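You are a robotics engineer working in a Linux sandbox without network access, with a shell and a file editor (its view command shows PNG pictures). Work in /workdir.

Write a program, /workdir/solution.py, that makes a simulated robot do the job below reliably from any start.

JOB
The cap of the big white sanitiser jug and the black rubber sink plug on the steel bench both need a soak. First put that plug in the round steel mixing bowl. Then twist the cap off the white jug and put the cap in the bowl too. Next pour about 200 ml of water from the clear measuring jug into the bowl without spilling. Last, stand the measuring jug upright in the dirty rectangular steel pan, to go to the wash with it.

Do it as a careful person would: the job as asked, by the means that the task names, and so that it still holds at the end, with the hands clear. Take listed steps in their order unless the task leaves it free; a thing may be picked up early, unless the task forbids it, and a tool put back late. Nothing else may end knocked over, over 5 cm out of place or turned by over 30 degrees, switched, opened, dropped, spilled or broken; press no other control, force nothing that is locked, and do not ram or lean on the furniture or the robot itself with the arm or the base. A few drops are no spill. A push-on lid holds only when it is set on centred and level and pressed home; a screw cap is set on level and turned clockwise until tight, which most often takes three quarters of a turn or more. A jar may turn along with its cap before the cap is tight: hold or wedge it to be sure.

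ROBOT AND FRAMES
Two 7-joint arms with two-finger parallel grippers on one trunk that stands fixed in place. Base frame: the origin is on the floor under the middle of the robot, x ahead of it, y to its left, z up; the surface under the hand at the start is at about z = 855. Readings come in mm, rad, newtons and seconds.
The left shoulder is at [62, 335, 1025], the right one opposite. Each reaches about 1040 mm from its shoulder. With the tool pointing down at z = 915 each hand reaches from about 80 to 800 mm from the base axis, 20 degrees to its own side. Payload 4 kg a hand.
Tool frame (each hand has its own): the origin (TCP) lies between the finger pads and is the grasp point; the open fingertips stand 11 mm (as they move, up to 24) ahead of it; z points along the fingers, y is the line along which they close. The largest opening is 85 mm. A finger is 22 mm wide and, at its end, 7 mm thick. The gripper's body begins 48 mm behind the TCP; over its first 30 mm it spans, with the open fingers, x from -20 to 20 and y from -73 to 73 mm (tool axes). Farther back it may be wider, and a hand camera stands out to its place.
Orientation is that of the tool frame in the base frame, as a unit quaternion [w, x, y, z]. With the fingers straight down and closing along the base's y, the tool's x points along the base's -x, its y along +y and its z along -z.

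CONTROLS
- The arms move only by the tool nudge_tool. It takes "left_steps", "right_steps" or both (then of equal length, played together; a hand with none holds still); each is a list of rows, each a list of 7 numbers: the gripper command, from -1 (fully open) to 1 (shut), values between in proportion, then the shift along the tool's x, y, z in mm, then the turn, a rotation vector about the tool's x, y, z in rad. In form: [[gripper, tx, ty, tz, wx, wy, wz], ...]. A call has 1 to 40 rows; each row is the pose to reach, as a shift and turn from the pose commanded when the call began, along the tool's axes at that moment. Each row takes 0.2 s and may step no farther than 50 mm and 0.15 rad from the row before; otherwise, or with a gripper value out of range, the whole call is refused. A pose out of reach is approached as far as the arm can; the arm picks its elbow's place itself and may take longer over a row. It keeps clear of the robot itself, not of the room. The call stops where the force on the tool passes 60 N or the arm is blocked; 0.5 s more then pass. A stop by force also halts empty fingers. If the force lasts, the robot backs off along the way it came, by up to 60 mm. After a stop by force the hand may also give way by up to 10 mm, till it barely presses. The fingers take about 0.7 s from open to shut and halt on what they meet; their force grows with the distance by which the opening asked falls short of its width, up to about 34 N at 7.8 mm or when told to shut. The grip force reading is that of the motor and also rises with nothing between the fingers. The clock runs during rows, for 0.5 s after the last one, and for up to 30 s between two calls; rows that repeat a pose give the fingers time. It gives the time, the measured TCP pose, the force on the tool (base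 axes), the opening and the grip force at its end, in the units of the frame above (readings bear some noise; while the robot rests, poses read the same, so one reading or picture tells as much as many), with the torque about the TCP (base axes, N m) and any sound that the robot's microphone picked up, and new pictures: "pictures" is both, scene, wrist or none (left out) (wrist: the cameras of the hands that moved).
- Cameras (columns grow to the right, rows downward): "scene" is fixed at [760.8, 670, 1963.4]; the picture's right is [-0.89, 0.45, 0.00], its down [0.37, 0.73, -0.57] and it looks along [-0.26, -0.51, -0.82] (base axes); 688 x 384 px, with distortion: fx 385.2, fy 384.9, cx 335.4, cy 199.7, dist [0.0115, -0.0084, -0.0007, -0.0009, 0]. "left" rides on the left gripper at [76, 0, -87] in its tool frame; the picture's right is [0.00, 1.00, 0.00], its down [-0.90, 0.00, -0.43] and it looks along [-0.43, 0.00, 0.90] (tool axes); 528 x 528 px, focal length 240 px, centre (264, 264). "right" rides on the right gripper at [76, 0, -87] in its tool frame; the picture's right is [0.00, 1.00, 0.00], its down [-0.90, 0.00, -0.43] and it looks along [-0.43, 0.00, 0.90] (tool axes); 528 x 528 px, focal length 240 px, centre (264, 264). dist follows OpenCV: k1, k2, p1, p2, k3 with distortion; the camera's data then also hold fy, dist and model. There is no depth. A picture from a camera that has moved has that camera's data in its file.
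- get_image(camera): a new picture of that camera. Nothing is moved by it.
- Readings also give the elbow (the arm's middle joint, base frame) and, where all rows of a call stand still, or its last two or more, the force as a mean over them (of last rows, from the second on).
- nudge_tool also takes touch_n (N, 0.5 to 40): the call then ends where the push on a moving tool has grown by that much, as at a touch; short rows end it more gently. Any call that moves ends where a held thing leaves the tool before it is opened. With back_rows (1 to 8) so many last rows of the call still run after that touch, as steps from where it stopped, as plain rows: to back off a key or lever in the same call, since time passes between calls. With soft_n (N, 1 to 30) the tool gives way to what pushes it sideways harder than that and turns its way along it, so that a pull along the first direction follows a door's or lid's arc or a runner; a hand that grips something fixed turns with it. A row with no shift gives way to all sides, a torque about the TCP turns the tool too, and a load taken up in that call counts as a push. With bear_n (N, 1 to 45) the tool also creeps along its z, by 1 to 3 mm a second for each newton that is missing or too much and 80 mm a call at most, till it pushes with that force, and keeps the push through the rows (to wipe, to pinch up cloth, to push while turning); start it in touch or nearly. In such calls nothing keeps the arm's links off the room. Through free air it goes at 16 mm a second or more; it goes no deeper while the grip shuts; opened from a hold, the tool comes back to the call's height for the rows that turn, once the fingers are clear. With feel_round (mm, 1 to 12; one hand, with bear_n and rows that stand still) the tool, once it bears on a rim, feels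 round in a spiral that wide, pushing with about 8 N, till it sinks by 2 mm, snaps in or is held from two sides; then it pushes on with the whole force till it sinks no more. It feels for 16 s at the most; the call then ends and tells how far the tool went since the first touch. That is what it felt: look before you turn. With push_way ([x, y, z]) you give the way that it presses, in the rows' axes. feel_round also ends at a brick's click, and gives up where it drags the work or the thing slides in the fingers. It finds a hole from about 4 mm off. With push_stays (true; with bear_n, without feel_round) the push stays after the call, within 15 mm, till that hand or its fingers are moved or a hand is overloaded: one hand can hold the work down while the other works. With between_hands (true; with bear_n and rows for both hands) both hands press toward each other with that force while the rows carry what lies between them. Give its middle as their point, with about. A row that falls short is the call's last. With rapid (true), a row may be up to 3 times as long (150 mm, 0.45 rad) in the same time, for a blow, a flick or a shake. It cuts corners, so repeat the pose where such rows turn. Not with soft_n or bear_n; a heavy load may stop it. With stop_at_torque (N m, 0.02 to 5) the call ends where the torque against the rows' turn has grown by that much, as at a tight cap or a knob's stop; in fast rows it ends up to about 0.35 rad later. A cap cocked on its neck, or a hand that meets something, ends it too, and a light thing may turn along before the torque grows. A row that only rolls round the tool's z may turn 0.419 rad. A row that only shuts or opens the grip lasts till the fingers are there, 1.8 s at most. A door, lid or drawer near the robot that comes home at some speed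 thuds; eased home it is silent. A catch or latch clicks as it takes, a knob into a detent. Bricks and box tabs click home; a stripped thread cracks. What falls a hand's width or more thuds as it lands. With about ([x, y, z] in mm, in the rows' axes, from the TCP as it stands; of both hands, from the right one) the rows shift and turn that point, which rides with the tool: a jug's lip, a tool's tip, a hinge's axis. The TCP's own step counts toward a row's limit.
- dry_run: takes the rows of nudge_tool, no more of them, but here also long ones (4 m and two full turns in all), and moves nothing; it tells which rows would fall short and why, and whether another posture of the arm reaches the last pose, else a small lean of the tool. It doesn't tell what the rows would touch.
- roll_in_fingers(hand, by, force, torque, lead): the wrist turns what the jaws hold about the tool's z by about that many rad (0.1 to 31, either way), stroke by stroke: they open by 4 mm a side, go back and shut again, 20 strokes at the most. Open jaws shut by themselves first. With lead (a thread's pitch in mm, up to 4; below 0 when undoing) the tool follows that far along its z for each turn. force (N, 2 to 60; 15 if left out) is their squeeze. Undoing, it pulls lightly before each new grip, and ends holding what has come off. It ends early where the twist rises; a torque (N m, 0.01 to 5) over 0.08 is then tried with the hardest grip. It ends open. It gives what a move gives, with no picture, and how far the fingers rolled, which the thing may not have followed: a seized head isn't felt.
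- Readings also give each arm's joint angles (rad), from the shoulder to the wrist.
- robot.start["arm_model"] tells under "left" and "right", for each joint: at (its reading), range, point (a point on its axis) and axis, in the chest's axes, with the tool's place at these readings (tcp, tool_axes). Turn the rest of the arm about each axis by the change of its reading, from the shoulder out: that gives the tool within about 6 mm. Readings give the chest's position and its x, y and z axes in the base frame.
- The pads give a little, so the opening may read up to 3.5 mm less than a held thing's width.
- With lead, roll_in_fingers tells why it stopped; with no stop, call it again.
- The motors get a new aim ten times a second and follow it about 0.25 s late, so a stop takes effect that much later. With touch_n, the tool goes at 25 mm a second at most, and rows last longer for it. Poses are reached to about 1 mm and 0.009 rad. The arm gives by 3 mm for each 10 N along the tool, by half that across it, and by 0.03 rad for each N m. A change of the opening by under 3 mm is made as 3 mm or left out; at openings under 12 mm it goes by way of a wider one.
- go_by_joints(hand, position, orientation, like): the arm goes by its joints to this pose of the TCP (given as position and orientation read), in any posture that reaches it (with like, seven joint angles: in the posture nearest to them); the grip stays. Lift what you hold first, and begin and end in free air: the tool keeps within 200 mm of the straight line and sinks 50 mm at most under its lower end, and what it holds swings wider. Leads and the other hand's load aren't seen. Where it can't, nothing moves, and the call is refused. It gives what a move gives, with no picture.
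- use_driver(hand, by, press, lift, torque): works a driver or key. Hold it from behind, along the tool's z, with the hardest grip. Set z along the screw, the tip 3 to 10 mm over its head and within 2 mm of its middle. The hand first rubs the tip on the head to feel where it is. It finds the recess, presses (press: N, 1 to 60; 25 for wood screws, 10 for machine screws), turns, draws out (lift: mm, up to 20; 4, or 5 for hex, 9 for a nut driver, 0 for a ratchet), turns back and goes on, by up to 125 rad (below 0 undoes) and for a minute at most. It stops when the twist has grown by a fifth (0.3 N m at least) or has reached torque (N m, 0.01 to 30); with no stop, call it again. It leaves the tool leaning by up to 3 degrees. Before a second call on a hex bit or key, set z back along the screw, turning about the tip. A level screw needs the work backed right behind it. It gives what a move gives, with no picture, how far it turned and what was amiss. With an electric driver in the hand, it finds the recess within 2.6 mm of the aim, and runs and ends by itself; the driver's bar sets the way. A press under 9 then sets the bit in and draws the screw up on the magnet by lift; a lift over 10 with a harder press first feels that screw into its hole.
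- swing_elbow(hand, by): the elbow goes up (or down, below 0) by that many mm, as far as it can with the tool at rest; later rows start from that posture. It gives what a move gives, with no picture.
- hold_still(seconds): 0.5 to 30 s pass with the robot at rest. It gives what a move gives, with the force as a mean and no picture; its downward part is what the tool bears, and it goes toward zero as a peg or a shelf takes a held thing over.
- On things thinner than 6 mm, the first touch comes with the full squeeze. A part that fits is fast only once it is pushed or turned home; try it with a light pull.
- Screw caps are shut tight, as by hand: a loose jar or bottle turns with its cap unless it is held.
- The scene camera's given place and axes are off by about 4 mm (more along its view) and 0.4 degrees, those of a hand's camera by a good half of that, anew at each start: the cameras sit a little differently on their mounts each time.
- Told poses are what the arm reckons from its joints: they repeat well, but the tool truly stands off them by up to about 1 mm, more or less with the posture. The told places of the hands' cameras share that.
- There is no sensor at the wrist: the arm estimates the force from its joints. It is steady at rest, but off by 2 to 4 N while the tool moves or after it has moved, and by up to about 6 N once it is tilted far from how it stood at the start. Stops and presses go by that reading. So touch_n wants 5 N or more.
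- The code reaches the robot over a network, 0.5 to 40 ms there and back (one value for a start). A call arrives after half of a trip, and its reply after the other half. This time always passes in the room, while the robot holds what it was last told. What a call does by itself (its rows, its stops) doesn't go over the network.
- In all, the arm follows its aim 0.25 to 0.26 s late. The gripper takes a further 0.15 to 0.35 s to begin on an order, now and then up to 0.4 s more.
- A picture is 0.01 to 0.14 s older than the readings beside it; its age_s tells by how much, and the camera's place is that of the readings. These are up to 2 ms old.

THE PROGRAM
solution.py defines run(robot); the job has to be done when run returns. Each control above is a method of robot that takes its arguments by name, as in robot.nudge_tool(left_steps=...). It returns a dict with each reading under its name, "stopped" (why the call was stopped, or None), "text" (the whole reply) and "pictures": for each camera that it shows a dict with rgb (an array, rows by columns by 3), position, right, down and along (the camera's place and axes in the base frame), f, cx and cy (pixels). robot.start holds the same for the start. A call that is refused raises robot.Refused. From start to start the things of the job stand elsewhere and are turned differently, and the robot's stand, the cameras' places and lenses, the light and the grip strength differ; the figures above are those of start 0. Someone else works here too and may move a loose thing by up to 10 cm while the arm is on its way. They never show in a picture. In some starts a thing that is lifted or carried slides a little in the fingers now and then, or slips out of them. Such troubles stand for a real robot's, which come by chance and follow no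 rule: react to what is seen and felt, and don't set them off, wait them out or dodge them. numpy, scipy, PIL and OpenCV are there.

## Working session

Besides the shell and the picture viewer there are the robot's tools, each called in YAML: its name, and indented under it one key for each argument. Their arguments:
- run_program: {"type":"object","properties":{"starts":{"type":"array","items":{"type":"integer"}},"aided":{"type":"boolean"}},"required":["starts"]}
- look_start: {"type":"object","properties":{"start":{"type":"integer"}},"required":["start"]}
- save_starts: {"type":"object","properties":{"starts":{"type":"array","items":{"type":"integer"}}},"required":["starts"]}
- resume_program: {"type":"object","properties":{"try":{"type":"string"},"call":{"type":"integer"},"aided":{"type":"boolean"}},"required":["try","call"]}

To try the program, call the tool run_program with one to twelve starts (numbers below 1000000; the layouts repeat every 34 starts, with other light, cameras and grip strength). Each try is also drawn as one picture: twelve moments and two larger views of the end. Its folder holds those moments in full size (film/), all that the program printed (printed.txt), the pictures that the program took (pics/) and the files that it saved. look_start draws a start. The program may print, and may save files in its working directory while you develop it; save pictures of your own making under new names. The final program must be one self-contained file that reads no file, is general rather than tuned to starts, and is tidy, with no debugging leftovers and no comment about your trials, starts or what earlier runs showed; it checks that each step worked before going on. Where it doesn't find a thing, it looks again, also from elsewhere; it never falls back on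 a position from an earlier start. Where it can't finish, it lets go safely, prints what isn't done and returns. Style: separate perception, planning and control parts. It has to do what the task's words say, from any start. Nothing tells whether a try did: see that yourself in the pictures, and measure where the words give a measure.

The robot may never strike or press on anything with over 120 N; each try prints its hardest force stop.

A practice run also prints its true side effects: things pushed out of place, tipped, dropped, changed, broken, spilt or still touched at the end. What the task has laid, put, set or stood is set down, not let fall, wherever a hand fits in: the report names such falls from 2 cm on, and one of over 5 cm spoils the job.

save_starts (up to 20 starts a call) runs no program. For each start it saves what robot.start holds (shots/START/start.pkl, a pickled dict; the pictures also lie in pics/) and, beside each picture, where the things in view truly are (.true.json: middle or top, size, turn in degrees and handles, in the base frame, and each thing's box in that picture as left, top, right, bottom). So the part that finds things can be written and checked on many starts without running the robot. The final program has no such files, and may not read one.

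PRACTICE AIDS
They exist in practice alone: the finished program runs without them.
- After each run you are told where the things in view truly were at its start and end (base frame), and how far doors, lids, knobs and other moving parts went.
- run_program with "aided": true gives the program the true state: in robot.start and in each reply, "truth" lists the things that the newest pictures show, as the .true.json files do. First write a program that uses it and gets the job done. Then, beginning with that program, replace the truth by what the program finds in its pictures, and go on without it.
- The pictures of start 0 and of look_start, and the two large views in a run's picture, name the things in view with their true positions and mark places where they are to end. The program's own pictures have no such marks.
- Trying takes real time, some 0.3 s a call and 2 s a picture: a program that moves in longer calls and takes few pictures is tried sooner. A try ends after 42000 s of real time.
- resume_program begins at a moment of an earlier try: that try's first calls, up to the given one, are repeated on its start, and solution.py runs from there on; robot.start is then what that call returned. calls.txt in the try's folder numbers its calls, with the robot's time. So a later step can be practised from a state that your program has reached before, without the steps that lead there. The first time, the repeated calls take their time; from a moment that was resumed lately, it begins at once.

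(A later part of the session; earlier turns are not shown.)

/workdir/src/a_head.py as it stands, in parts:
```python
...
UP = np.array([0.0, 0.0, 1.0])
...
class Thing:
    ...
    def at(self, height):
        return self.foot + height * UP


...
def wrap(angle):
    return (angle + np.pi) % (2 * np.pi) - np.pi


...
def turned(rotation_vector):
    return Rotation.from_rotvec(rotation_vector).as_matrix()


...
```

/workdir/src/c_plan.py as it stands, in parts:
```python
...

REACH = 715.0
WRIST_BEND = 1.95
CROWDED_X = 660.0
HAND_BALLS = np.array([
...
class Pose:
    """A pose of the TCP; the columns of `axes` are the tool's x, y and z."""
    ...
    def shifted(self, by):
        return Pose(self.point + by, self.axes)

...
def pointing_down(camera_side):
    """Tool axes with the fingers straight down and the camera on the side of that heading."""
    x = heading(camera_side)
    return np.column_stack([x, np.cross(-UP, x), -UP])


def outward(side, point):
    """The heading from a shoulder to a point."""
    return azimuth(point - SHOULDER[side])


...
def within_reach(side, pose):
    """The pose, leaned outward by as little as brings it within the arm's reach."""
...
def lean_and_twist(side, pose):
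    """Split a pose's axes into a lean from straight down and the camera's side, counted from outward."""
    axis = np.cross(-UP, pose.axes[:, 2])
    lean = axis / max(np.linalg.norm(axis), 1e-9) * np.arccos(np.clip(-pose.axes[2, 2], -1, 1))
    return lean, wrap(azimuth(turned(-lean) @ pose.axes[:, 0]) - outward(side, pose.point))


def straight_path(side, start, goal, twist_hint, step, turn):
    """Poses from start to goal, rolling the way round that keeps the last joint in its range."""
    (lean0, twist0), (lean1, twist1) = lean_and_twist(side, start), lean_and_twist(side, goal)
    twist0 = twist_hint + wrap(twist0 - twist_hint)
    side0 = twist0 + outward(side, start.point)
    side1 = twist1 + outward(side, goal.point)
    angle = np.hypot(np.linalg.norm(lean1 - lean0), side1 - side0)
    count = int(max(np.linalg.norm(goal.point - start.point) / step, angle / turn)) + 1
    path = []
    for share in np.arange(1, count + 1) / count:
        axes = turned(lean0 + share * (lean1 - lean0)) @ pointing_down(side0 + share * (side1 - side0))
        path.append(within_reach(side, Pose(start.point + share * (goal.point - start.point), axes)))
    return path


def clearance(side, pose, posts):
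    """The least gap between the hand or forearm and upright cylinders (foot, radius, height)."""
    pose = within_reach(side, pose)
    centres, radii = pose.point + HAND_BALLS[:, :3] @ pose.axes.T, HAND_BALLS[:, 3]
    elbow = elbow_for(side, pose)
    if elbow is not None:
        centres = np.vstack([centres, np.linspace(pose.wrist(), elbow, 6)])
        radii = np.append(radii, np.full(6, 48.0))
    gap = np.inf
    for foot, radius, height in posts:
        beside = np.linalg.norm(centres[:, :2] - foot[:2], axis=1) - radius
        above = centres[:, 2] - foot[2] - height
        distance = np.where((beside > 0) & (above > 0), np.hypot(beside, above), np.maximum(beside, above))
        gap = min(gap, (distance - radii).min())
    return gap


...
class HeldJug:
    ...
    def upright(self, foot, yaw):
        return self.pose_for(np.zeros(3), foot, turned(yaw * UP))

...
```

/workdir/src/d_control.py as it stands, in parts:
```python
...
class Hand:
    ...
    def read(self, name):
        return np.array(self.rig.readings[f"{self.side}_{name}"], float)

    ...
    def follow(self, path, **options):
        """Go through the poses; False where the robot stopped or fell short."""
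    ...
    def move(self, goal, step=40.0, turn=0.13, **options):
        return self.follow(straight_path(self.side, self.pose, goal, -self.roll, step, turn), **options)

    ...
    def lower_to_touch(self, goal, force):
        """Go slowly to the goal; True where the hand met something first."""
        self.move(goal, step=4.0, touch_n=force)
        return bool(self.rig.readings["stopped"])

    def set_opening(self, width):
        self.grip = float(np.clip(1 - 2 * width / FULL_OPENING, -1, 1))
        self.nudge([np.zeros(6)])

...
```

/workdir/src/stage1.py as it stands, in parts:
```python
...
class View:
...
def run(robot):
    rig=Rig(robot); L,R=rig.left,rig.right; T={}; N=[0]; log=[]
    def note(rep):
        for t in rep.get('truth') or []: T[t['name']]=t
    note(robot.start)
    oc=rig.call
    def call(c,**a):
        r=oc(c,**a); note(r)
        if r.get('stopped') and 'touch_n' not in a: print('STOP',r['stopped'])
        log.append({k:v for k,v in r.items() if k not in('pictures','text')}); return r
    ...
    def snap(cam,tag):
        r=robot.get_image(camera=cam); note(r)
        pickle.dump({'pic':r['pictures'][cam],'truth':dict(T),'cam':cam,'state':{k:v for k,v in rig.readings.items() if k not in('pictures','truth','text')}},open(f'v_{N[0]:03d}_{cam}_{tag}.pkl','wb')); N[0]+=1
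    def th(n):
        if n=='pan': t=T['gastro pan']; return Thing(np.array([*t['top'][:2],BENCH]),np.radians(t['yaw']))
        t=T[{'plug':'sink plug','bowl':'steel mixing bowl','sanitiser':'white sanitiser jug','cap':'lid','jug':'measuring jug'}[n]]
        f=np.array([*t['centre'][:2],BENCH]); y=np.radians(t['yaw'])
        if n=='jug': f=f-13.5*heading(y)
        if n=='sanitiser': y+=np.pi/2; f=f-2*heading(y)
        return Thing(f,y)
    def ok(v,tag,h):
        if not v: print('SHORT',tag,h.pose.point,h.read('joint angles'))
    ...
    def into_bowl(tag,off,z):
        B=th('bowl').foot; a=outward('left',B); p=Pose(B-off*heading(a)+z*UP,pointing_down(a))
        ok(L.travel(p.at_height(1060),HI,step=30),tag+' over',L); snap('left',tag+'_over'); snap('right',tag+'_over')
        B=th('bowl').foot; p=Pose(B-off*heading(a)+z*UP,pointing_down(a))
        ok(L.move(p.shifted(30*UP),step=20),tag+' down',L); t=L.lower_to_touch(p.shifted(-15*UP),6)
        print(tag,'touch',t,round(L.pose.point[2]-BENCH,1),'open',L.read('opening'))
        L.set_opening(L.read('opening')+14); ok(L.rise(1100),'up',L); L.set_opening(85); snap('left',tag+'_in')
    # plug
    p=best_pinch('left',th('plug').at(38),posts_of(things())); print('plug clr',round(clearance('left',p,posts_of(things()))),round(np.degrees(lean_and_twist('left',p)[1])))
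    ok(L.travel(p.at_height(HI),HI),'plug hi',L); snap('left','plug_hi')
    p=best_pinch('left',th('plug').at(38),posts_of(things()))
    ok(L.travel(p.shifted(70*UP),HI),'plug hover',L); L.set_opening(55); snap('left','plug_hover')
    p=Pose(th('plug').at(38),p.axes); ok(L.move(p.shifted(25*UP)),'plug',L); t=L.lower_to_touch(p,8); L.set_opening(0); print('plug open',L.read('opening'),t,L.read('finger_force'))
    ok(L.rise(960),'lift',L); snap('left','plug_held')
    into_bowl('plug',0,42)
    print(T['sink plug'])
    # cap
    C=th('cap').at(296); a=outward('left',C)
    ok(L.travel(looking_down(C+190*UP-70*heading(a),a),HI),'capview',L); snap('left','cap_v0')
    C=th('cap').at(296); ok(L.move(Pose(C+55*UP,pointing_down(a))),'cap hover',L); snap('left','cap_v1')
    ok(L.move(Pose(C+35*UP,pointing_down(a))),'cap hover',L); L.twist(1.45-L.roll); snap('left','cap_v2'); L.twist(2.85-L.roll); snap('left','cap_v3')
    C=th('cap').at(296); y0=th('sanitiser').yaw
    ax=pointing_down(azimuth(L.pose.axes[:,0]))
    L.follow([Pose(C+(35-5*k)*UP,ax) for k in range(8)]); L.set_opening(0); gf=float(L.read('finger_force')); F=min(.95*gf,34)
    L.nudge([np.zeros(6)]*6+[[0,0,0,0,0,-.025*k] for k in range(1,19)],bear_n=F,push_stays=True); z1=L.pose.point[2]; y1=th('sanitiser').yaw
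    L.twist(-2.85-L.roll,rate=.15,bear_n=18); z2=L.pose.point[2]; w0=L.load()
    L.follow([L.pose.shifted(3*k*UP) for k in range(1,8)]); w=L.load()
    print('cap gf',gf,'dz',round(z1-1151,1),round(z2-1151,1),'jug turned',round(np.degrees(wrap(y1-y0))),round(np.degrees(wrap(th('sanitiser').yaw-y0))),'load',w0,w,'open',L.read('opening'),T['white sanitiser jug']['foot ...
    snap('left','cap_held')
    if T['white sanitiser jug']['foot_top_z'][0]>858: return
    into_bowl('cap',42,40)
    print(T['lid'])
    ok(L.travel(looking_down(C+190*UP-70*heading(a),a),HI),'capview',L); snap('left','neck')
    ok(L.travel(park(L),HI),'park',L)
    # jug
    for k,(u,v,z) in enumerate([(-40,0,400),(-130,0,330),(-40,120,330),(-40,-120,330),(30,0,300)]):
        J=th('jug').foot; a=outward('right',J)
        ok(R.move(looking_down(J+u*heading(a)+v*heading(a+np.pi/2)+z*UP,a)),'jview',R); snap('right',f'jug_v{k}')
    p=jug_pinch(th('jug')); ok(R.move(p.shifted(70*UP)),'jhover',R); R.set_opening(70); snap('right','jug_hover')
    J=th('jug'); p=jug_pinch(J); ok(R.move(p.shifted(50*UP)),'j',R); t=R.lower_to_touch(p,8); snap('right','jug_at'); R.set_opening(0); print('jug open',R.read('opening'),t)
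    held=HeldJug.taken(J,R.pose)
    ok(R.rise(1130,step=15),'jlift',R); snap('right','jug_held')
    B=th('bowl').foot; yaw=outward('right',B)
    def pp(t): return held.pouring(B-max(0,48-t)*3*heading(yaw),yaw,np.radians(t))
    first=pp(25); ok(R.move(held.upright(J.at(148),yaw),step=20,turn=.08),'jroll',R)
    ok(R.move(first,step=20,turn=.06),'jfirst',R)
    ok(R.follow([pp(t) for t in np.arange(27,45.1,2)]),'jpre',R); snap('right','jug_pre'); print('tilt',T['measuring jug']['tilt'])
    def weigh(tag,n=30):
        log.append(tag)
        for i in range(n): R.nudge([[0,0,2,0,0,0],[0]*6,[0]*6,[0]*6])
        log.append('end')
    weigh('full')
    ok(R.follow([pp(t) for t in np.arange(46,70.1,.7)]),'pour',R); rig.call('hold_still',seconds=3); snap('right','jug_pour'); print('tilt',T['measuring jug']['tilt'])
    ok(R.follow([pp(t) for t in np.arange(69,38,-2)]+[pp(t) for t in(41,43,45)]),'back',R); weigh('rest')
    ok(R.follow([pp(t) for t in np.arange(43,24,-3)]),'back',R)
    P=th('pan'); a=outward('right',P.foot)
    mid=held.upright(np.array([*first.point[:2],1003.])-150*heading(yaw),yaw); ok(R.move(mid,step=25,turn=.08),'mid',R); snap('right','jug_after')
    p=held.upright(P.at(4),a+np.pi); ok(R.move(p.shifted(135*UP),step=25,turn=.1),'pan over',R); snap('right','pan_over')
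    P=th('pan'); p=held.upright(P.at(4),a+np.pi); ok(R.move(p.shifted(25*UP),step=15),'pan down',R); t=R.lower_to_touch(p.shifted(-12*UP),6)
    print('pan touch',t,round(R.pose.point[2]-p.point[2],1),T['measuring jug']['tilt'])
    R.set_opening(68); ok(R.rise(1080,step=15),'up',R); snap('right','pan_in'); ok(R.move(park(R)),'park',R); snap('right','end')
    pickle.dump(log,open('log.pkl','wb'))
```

View /workdir/view/a.png

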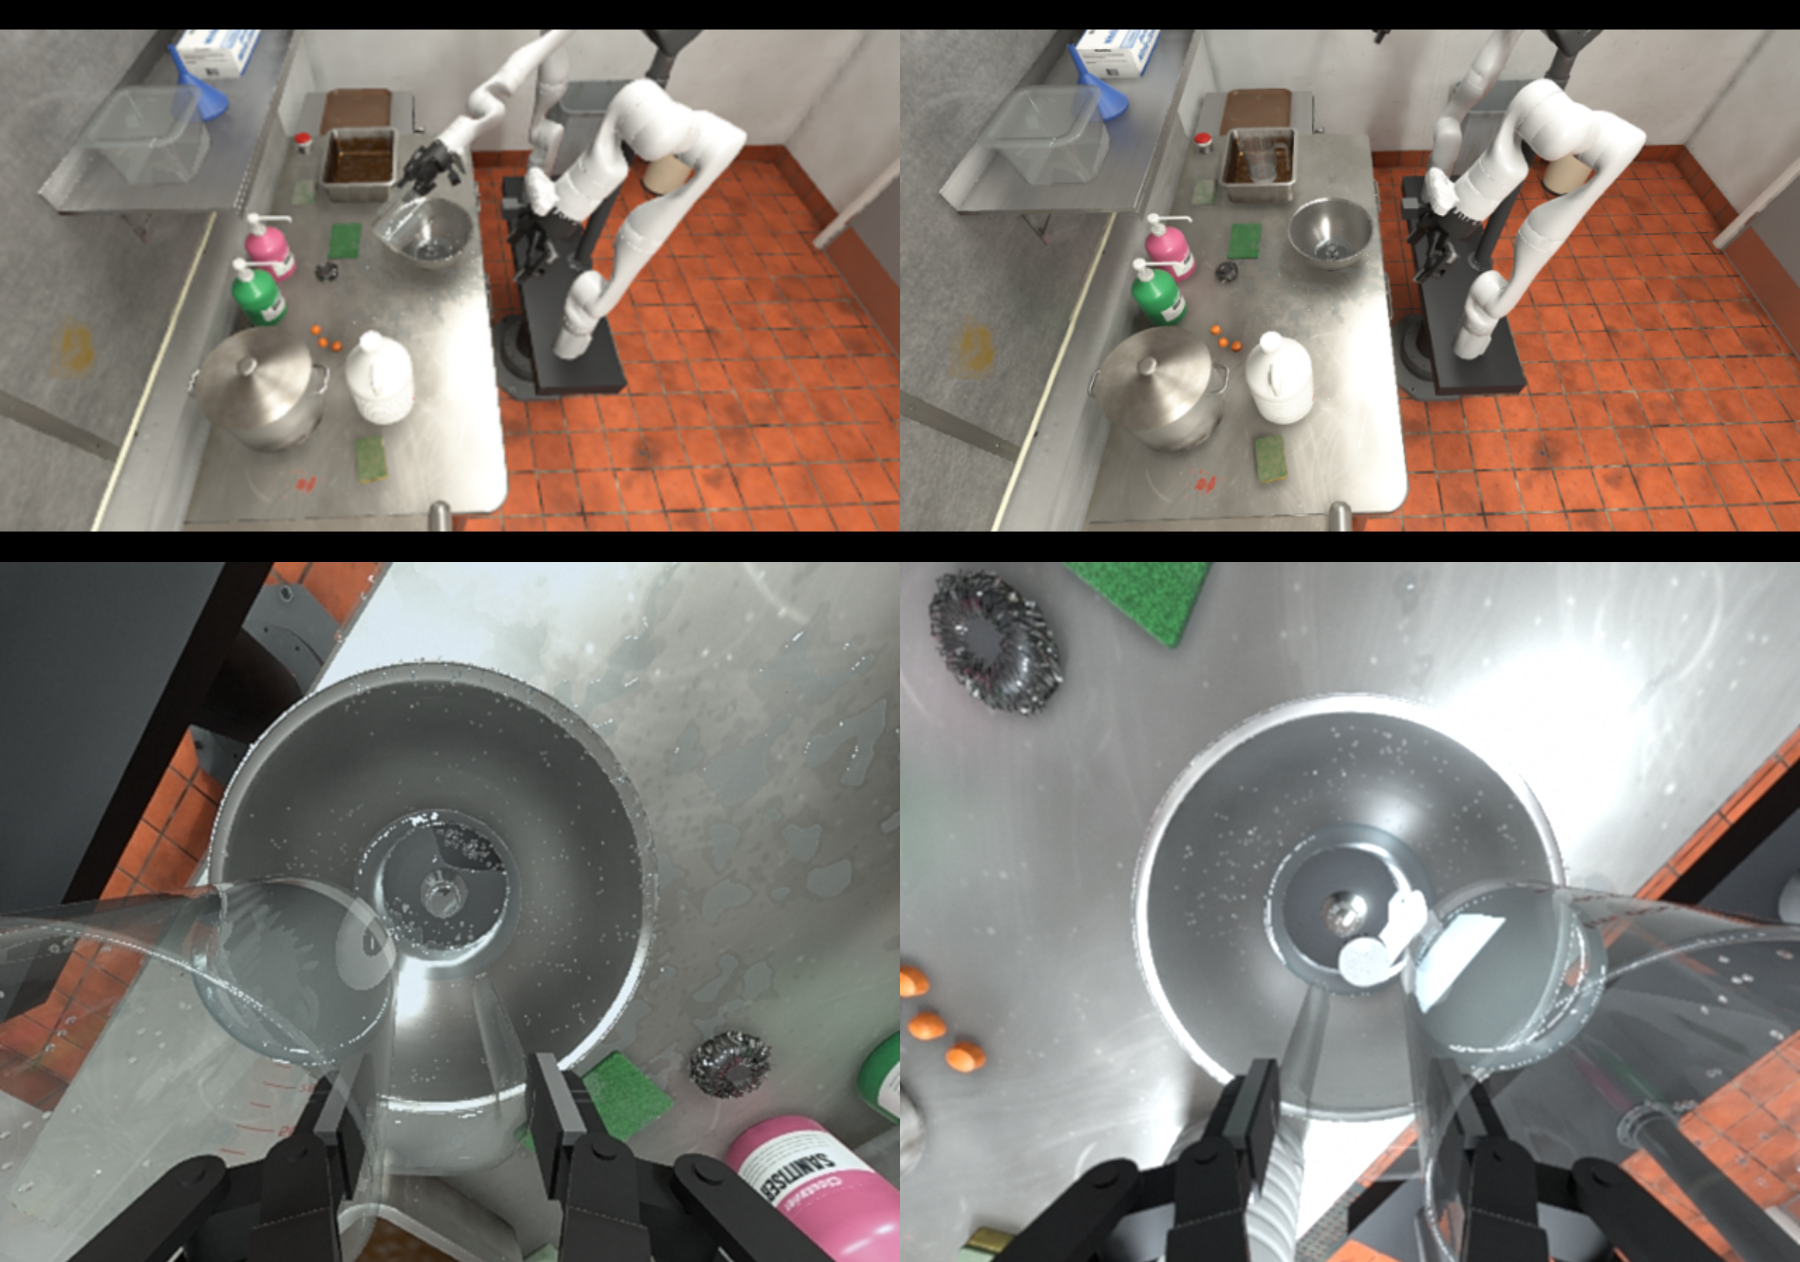

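```bash
cd /workdir
python3 - <<'E'
import re
s=open('src/c_plan.py').read()
a=s.index('def straight_path'); b=s.index('def clearance')
s=s[:a]+'''def straight_path(side, start, goal, roll, step, turn):
    """Poses from start to goal, turning the way round that keeps the last joint, now at `roll`, in range."""
    (lean0, twist0), (lean1, twist1) = lean_and_twist(side, start), lean_and_twist(side, goal)
    change = wrap(twist1 - twist0)
    if abs(roll - change) > ROLL_RANGE and abs(change) > 0.5:
        change = min((change, change - 2 * np.pi * np.sign(change)), key=lambda c: abs(roll - c))
    side0 = twist0 + outward(side, start.point)
    sweep = change + wrap(outward(side, goal.point) - outward(side, start.point))
    angle = np.hypot(np.linalg.norm(lean1 - lean0), sweep)
    count = int(max(np.linalg.norm(goal.point - start.point) / step, angle / turn)) + 1
    path = []
    for share in np.arange(1, count + 1) / count:
        axes = turned(lean0 + share * (lean1 - lean0)) @ pointing_down(side0 + share * sweep)
        path.append(within_reach(side, Pose(start.point + share * (goal.point - start.point), axes)))
    return path


'''+s[b:]
s=s.replace('REACH = 715.0\nWRIST_BEND = 1.95\n','REACH = 724.0\nWRIST_BEND = 1.98\nROLL_RANGE = 2.75\n')
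open('src/c_plan.py','w').write(s)
s=open('src/d_control.py').read()
s=s.replace('goal, -self.roll, step','goal, self.roll, step')
open('src/d_control.py','w').write(s)
s=open('src/stage1.py').read()
s=s.replace("""        for t in rep.get('truth') or []: T[t['name']]=t
""","""        for t in rep.get('truth') or []:
            o=T.get(t['name']); k='centre' if 'centre' in t else 'top'
            if o and t['name'] in('steel mixing bowl','white sanitiser jug','gastro pan','sink plug','measuring jug','lid') and t['name'] not in busy and np.linalg.norm(np.subtract(o[k],t[k]))>12: print('MOVED',t['name'],o[k],t[k],o['yaw'],t['yaw'],'before pic',N[0])
            T[t['name']]=t
""").replace("N=[0]; log=[]","N=[0]; log=[]; busy=set()")
s=s.replace("L.set_opening(0); print('plug open'","L.set_opening(0); busy.add('sink plug'); print('plug open'")
s=s.replace("    print(T['sink plug'])\n","    print('plug off',np.round(np.subtract(T['sink plug']['centre'],T['steel mixing bowl']['centre'])),T['sink plug']['tilt'])\n")
s=s.replace("    print(T['lid'])\n","    print('cap off',np.round(np.subtract(T['lid']['centre'],T['steel mixing bowl']['centre'])),T['lid']['tilt'],'plug',np.round(np.subtract(T['sink plug']['centre'],T['steel mixing bowl']['centre'])))\n")
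s=s.replace("t=L.lower_to_touch(p.shifted(-15*UP),6)","t=L.lower_to_touch(p,6)").replace("into_bowl('plug',0,42)","into_bowl('plug',0,42)").replace("into_bowl('cap',42,40)","into_bowl('cap',36,41)")
s=s.replace("L.follow([Pose(C+(35-5*k)*UP,ax) for k in range(8)]); L.set_opening(0);","ok(L.move(Pose(C+3*UP,ax),step=8),'cap down',L); L.set_opening(0); busy.add('lid');")
s=s.replace("round(z1-1151,1),round(z2-1151,1)","round(z1-1154,1),round(z2-1154,1)").replace(",T['white sanitiser jug']['foot_top_z'],T['lid']['foot_top_z'],'roll'",",'roll'")
s=s.replace("R.set_opening(0); print('jug open'","R.set_opening(0); busy.add('measuring jug'); print('jug open'")
a=s.index("    def pp(t)"); b=s.index("    P=th('pan'); a=")
s=s[:a]+"""    ok(R.move(held.upright(J.at(148),yaw),step=20,turn=.08),'jroll',R); snap('right','jug_rolled'); snap('left','jug_rolled')
"""+s[b:]
a=s.index("    mid=held"); b=s.index("    p=held.upright(P.at(4),a+np.pi); ok(R.move(p.shifted(135")
s=s[:a]+s[b:]
s=s.replace("T['measuring jug']['tilt'])\n    R.set_opening(68)","T['measuring jug']['tilt'],R.read('opening'))\n    R.set_opening(68)")
open('src/stage1.py','w').write(s)
E
cat src/a_head.py src/c_plan.py src/d_control.py src/stage1.py > solution.py; python3 -c "import solution"
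```

```text
(no output)
```

run_program:
  starts: [1,2,3,4,5,6,7,8]
  aided: true

```text
start 1: the program ran to its end; ended at 151 s after 98 calls; force stops 0; side effects: none; picture: runs/012_start1/film.png
truly, at the start (base frame, mm): sink plug middle [395.0, 519.0, 871.0], turned -123.0 degrees; steel mixing bowl middle [580.0, 83.0, 917.0], turned -90.0 degrees; white sanitiser jug middle [418.0, 331.0, 1001.0], turned -7.0 degrees; lid middle [418.0, 329.0, 1143.0], turned -7.0 degrees; measuring jug middle [500.0, -178.0, 927.0], turned -32.0 degrees; gastro pan top [583.0, -490.0, 859.0], turned -170.0 degrees
truly, at the end (base frame, mm): sink plug middle [581.0, 85.0, 875.0], turned 167.0 degrees; steel mixing bowl middle [580.0, 83.0, 917.0], turned -90.0 degrees; white sanitiser jug middle [418.0, 331.0, 1001.0], turned -7.0 degrees; lid middle [549.0, 99.0, 874.0], turned 128.0 degrees; measuring jug middle [570.0, -486.0, 931.0], turned 164.0 degrees; gastro pan top [583.0, -490.0, 859.0], turned -170.0 degrees
truly, parts that move: sanitiser pump slides from 0 (shut) to 20 (open) mm: -0 at the start, -0 to -0 on the way, -0 at the end; dish soap pump slides from 0 (shut) to 20 (open) mm: -0 at the start, -0 to -0 on the way, -0 at the end; utensil drawer slides from 0 (shut) to 400 (open) mm: 0 at the start, 0 to 0 on the way, 0 at the end; towel drawer slides from 0 (shut) to 400 (open) mm: 0 at the start, 0 to 0 on the way, 0 at the end; cutlery drawer slides from 0 (shut) to 400 (open) mm: 0 at the start, 0 to 0 on the way, 0 at the end
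plug clr 53 15
plug open 18.8 False 30.0
plug touch False 43.0 open 17.1
plug off [  1.   2. -42.] 0
cap gf 30.4 dz -1.1 1.7 jug turned 0 0 load -18.66 1.61 open 43.7 roll -2.627
cap touch False 40.7 open 43.7
cap off [-31.  16. -43.] 0 plug [  1.   2. -42.]
jug open 48.7 False
pan touch True -0.1 1 48.7

start 2: the program ran to its end; ended at 155 s after 98 calls; force stops 0; side effects: none; picture: runs/012_start2/film.png
truly, at the start (base frame, mm): sink plug middle [458.0, 565.0, 871.0], turned 68.0 degrees; steel mixing bowl middle [467.0, -30.0, 917.0], turned -90.0 degrees; white sanitiser jug middle [366.0, 353.0, 1001.0], turned 165.0 degrees; lid middle [367.0, 355.0, 1143.0], turned 165.0 degrees; measuring jug middle [347.0, -265.0, 927.0], turned -90.0 degrees; gastro pan top [575.0, -522.0, 859.0], turned -86.0 degrees
truly, at the end (base frame, mm): sink plug middle [467.0, -30.0, 875.0], turned -4.0 degrees; steel mixing bowl middle [467.0, -30.0, 917.0], turned -90.0 degrees; white sanitiser jug middle [366.0, 350.0, 1001.0], turned 169.0 degrees; lid middle [440.0, -7.0, 874.0], turned -69.0 degrees; measuring jug middle [556.0, -515.0, 931.0], turned 152.0 degrees; gastro pan top [575.0, -522.0, 859.0], turned -86.0 degrees
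truly, parts that move: utensil drawer slides from 0 (shut) to 400 (open) mm: 0 at the start, 0 to 0 on the way, 0 at the end; towel drawer slides from 0 (shut) to 400 (open) mm: 0 at the start, 0 to 0 on the way, 0 at the end; cutlery drawer slides from 0 (shut) to 400 (open) mm: 0 at the start, 0 to 0 on the way, 0 at the end
plug clr 101 0
plug open 18.0 False 28.7
plug touch False 42.7 open 17.6
plug off [ -1.   0. -42.] 0
cap gf 28.7 dz -0.7 2.0 jug turned 4 4 load -17.61 0.64 open 44.4 roll -2.201
cap touch False 41.7 open 43.6
cap off [-27.  23. -43.] 0 plug [  0.   0. -42.]
jug open 48.8 False
pan touch True 19.6 4 46.8

start 3: the program ran to its end; ended at 158 s after 98 calls; force stops 0; side effects: none; picture: runs/012_start3/film.png
truly, at the start (base frame, mm): sink plug middle [450.0, 592.0, 871.0], turned -92.0 degrees; steel mixing bowl middle [505.0, 65.0, 917.0], turned 7.0 degrees; white sanitiser jug middle [440.0, 402.0, 1001.0], turned -68.0 degrees; lid middle [438.0, 401.0, 1143.0], turned -68.0 degrees; measuring jug middle [397.0, -179.0, 927.0], turned -89.0 degrees; gastro pan top [503.0, -506.0, 859.0], turned 173.0 degrees; steam pan middle [503.0, -506.0, 905.0], turned 173.0 degrees
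truly, at the end (base frame, mm): sink plug middle [448.0, 654.0, 871.0], turned -91.0 degrees; steel mixing bowl middle [505.0, 65.0, 917.0], turned 7.0 degrees; white sanitiser jug middle [440.0, 402.0, 1001.0], turned -68.0 degrees; lid middle [477.0, 82.0, 867.0], turned 45.0 degrees; measuring jug middle [483.0, -499.0, 931.0], turned 161.0 degrees; gastro pan top [503.0, -506.0, 859.0], turned 173.0 degrees
truly, parts that move: sanitiser pump slides from 0 (shut) to 20 (open) mm: -0 at the start, -0 to -0 on the way, -0 at the end; dish soap pump slides from 0 (shut) to 20 (open) mm: -0 at the start, -0 to -0 on the way, -0 at the end; utensil drawer slides from 0 (shut) to 400 (open) mm: 0 at the start, 0 to 0 on the way, 0 at the end; towel drawer slides from 0 (shut) to 400 (open) mm: 0 at the start, 0 to 0 on the way, 0 at the end; cutlery drawer slides from 0 (shut) to 400 (open) mm: 0 at the start, 0 to 0 on the way, 0 at the end
plug clr 53 0
MOVED sink plug [450.0, 592.0, 871.0] [448.0, 654.0, 871.0] -92.0 -91.0 before pic 7
plug open 0.0 False 26.4
plug touch False 41.8 open 0.0
plug off [-57. 589. -46.] 0
cap gf 32.0 dz -0.5 2.6 jug turned 0 0 load -16.3 1.52 open 44.0 roll -2.608
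cap touch False 40.7 open 44.0
cap off [-28.  17. -50.] 0 plug [-57. 589. -46.]
jug open 48.8 False
pan touch True 9.3 3 48.4

start 4: the program ran to its end; ended at 163 s after 98 calls; force stops 0; side effects: none; picture: runs/012_start4/film.png
truly, at the start (base frame, mm): sink plug middle [497.0, 699.0, 871.0], turned -95.0 degrees; steel mixing bowl middle [476.0, 44.0, 917.0], turned 138.0 degrees; white sanitiser jug middle [595.0, 528.0, 1001.0], turned -2.0 degrees; lid middle [595.0, 526.0, 1143.0], turned -2.0 degrees; measuring jug middle [452.0, -265.0, 927.0], turned -96.0 degrees; gastro pan top [710.0, -339.0, 859.0], turned -90.0 degrees; steam pan middle [710.0, -339.0, 905.0], turned -90.0 degrees
truly, at the end (base frame, mm): sink plug middle [476.0, 44.0, 875.0], turned 175.0 degrees; steel mixing bowl middle [476.0, 44.0, 917.0], turned 138.0 degrees; white sanitiser jug middle [595.0, 529.0, 1001.0], turned -1.0 degrees; lid middle [446.0, 64.0, 874.0], turned 109.0 degrees; measuring jug middle [695.0, -341.0, 931.0], turned 178.0 degrees; gastro pan top [710.0, -339.0, 859.0], turned -90.0 degrees
truly, parts that move: utensil drawer slides from 0 (shut) to 400 (open) mm: 0 at the start, 0 to 0 on the way, 0 at the end; towel drawer slides from 0 (shut) to 400 (open) mm: 0 at the start, 0 to 0 on the way, 0 at the end; cutlery drawer slides from 0 (shut) to 400 (open) mm: 0 at the start, 0 to 0 on the way, 0 at the end; dish soap pump slides from 0 (shut) to 20 (open) mm: -0 at the start, -0 to -0 on the way, -0 at the end; dial turns from 0 (shut) to 355 (open) degrees: 0 at the start, 0 to 0 on the way, 0 at the end
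plug clr 54 15
plug open 17.9 False 35.5
plug touch False 42.4 open 17.7
plug off [  0.   0. -42.] 0
cap gf 34.9 dz 0.0 3.0 jug turned 1 1 load -17.0 -1.1 open 44.5 roll -2.728
cap touch False 41.4 open 44.5
cap off [-30.  20. -43.] 0 plug [  0.   0. -42.]
jug open 48.9 False
pan touch True 0.2 1 48.9

start 5: the program ran to its end; ended at 151 s after 97 calls; force stops 0; side effects: none; picture: runs/012_start5/film.png
truly, at the start (base frame, mm): sink plug middle [377.0, 620.0, 871.0], turned -94.0 degrees; steel mixing bowl middle [448.0, 149.0, 917.0], turned -90.0 degrees; white sanitiser jug middle [477.0, 434.0, 1001.0], turned -125.0 degrees; lid middle [475.0, 435.0, 1143.0], turned -125.0 degrees; measuring jug middle [381.0, -108.0, 927.0], turned -172.0 degrees; gastro pan top [608.0, -433.0, 859.0], turned -40.0 degrees; steam pan middle [608.0, -433.0, 905.0], turned -40.0 degrees
truly, at the end (base frame, mm): sink plug middle [448.0, 149.0, 875.0], turned -161.0 degrees; steel mixing bowl middle [448.0, 149.0, 917.0], turned -90.0 degrees; white sanitiser jug middle [477.0, 434.0, 1001.0], turned -125.0 degrees; lid middle [413.0, 164.0, 874.0], turned 0.0 degrees; measuring jug middle [591.0, -429.0, 931.0], turned 170.0 degrees; gastro pan top [608.0, -433.0, 859.0], turned -40.0 degrees
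truly, parts that move: utensil drawer slides from 0 (shut) to 400 (open) mm: 0 at the start, 0 to 0 on the way, 0 at the end; towel drawer slides from 0 (shut) to 400 (open) mm: 0 at the start, 0 to 0 on the way, 0 at the end; cutlery drawer slides from 0 (shut) to 400 (open) mm: 0 at the start, 0 to 0 on the way, 0 at the end; dial turns from 0 (shut) to 355 (open) degrees: 0 at the start, 0 to 0 on the way, 0 at the end
plug clr 60 0
plug open 17.6 False 32.8
plug touch True 46.1 open 16.8
plug off [ -1.   0. -42.] 0
cap gf 32.0 dz -0.3 2.4 jug turned 0 0 load -16.61 0.58 open 43.6 roll -2.543
cap touch True 42.8 open 43.2
cap off [-35.  15. -43.] 0 plug [  0.   0. -42.]
jug open 48.8 False
pan touch True 5.9 2 48.4

start 6: the program ran to its end; ended at 156 s after 97 calls; force stops 0; side effects: none; picture: runs/012_start6/film.png
truly, at the start (base frame, mm): sink plug middle [400.0, 550.0, 871.0], turned 178.0 degrees; steel mixing bowl middle [630.0, 87.0, 917.0], turned -90.0 degrees; white sanitiser jug middle [438.0, 363.0, 1001.0], turned -27.0 degrees; lid middle [437.0, 361.0, 1143.0], turned -27.0 degrees; measuring jug middle [575.0, -161.0, 927.0], turned 152.0 degrees; gastro pan top [697.0, -478.0, 859.0], turned 142.0 degrees
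truly, at the end (base frame, mm): sink plug middle [631.0, 86.0, 875.0], turned 107.0 degrees; steel mixing bowl middle [630.0, 87.0, 917.0], turned -90.0 degrees; white sanitiser jug middle [438.0, 362.0, 1001.0], turned -26.0 degrees; lid middle [599.0, 101.0, 874.0], turned 109.0 degrees; measuring jug middle [677.0, -474.0, 931.0], turned 173.0 degrees; gastro pan top [697.0, -478.0, 859.0], turned 142.0 degrees
truly, parts that move: dish soap pump slides from 0 (shut) to 20 (open) mm: -0 at the start, -0 to -0 on the way, -0 at the end; sanitiser pump slides from 0 (shut) to 20 (open) mm: -0 at the start, -0 to -0 on the way, -0 at the end; utensil drawer slides from 0 (shut) to 400 (open) mm: 0 at the start, 0 to 0 on the way, 0 at the end; towel drawer slides from 0 (shut) to 400 (open) mm: 0 at the start, 0 to 0 on the way, 0 at the end
plug clr 53 15
plug open 16.8 False 43.9
plug touch False 42.6 open 16.8
plug off [  1.  -1. -42.] 0
cap gf 43.3 dz -0.1 0.7 jug turned 1 1 load -17.46 0.66 open 43.5 roll -2.592
cap touch False 40.9 open 43.5
cap off [-31.  14. -43.] 0 plug [  1.  -1. -42.]
jug open 48.8 False
pan touch True 12.5 4 48.0

start 7: the program ran to its end; ended at 146 s after 97 calls; force stops 0; side effects: none; picture: runs/012_start7/film.png
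truly, at the start (base frame, mm): sink plug middle [398.0, 472.0, 871.0], turned -24.0 degrees; steel mixing bowl middle [580.0, -97.0, 917.0], turned -90.0 degrees; white sanitiser jug middle [503.0, 130.0, 1001.0], turned -82.0 degrees; lid middle [501.0, 130.0, 1143.0], turned -82.0 degrees; measuring jug middle [397.0, -395.0, 927.0], turned 30.0 degrees; gastro pan top [710.0, -577.0, 859.0], turned -90.0 degrees
truly, at the end (base frame, mm): sink plug middle [580.0, -96.0, 875.0], turned -86.0 degrees; steel mixing bowl middle [580.0, -97.0, 917.0], turned -90.0 degrees; white sanitiser jug middle [503.0, 130.0, 1001.0], turned -82.0 degrees; lid middle [552.0, -73.0, 874.0], turned 72.0 degrees; measuring jug middle [696.0, -571.0, 931.0], turned 160.0 degrees
truly, parts that move: utensil drawer slides from 0 (shut) to 400 (open) mm: 0 at the start, 0 to 0 on the way, 0 at the end; cutlery drawer slides from 0 (shut) to 400 (open) mm: 0 at the start, 0 to 0 on the way, 0 at the end; towel drawer slides from 0 (shut) to 400 (open) mm: 0 at the start, 0 to 0 on the way, 0 at the end; dish soap pump slides from 0 (shut) to 20 (open) mm: -0 at the start, -0 to -0 on the way, -0 at the end; dial turns from 0 (shut) to 355 (open) degrees: 0 at the start, 0 to 0 on the way, 0 at the end
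plug clr 207 0
plug open 17.1 False 28.8
plug touch False 42.7 open 16.8
plug off [  0.   1. -42.] 0
cap gf 28.8 dz -0.1 2.6 jug turned 0 0 load -18.32 -0.51 open 44.0 roll -2.51
cap touch False 40.7 open 44.0
cap off [-28.  24. -43.] 0 plug [  0.   1. -42.]
jug open 48.7 False
pan touch True -0.3 1 48.7

start 8: the program ran to its end; ended at 163 s after 100 calls; force stops 0; side effects: none; picture: runs/012_start8/film.png
truly, at the start (base frame, mm): sink plug middle [377.0, 468.0, 871.0], turned -178.0 degrees; steel mixing bowl middle [454.0, 67.0, 917.0], turned -90.0 degrees; white sanitiser jug middle [532.0, 484.0, 1001.0], turned 95.0 degrees; lid middle [534.0, 484.0, 1143.0], turned 95.0 degrees; measuring jug middle [443.0, -199.0, 927.0], turned -92.0 degrees; gastro pan top [662.0, -331.0, 859.0], turned -87.0 degrees; steam pan middle [662.0, -331.0, 905.0], turned -87.0 degrees
truly, at the end (base frame, mm): sink plug middle [387.0, 531.0, 871.0], turned -176.0 degrees; steel mixing bowl middle [454.0, 67.0, 917.0], turned -90.0 degrees; white sanitiser jug middle [532.0, 484.0, 1001.0], turned 95.0 degrees; lid middle [428.0, 85.0, 867.0], turned -149.0 degrees; measuring jug middle [647.0, -331.0, 931.0], turned -180.0 degrees; gastro pan top [662.0, -331.0, 859.0], turned -87.0 degrees
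truly, parts that move: utensil drawer slides from 0 (shut) to 400 (open) mm: 0 at the start, 0 to 0 on the way, 0 at the end; towel drawer slides from 0 (shut) to 400 (open) mm: 0 at the start, 0 to 0 on the way, 0 at the end; cutlery drawer slides from 0 (shut) to 400 (open) mm: 0 at the start, 0 to 0 on the way, 0 at the end; dial turns from 0 (shut) to 355 (open) degrees: 0 at the start, 0 to 0 on the way, 0 at the end
plug clr 33 135
MOVED sink plug [377.0, 468.0, 871.0] [380.0, 485.0, 872.0] -178.0 -178.0 before pic 7
MOVED sink plug [380.0, 485.0, 872.0] [387.0, 531.0, 871.0] -178.0 -176.0 before pic 7
plug open 0.0 False 23.4
plug touch False 42.5 open 0.0
plug off [-67. 464. -46.] 0
cap gf 31.8 dz 0.3 2.9 jug turned 0 0 load -18.95 0.63 open 44.3 roll -2.491
cap touch False 41.5 open 44.3
cap off [-26.  18. -50.] 0 plug [-67. 464. -46.]
jug open 49.0 False
pan touch True -0.7 2 49.0
```

```bash
cd /workdir; ls; wc -l src/*.py; ls runs
```

```text
dev
pics
runs
shots
solution.py
src
start0
tab.py
view
   78 src/a_head.py
  175 src/c_plan.py
  117 src/d_control.py
   88 src/stage1.py
  458 total
003_start0
004_start0
005_start0
005_start1
005_start2
006_start2
006_start3
006_start4
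006_start5
006_start6
006_start7
007_start2
007_start3
007_start4
007_start5
007_start6
007_start7
007_start8
007_start9
008_start0
009_start0
010_start0
011_start0
011_start4
012_start1
012_start2
012_start3
012_start4
012_start5
012_start6
012_start7
012_start8
```

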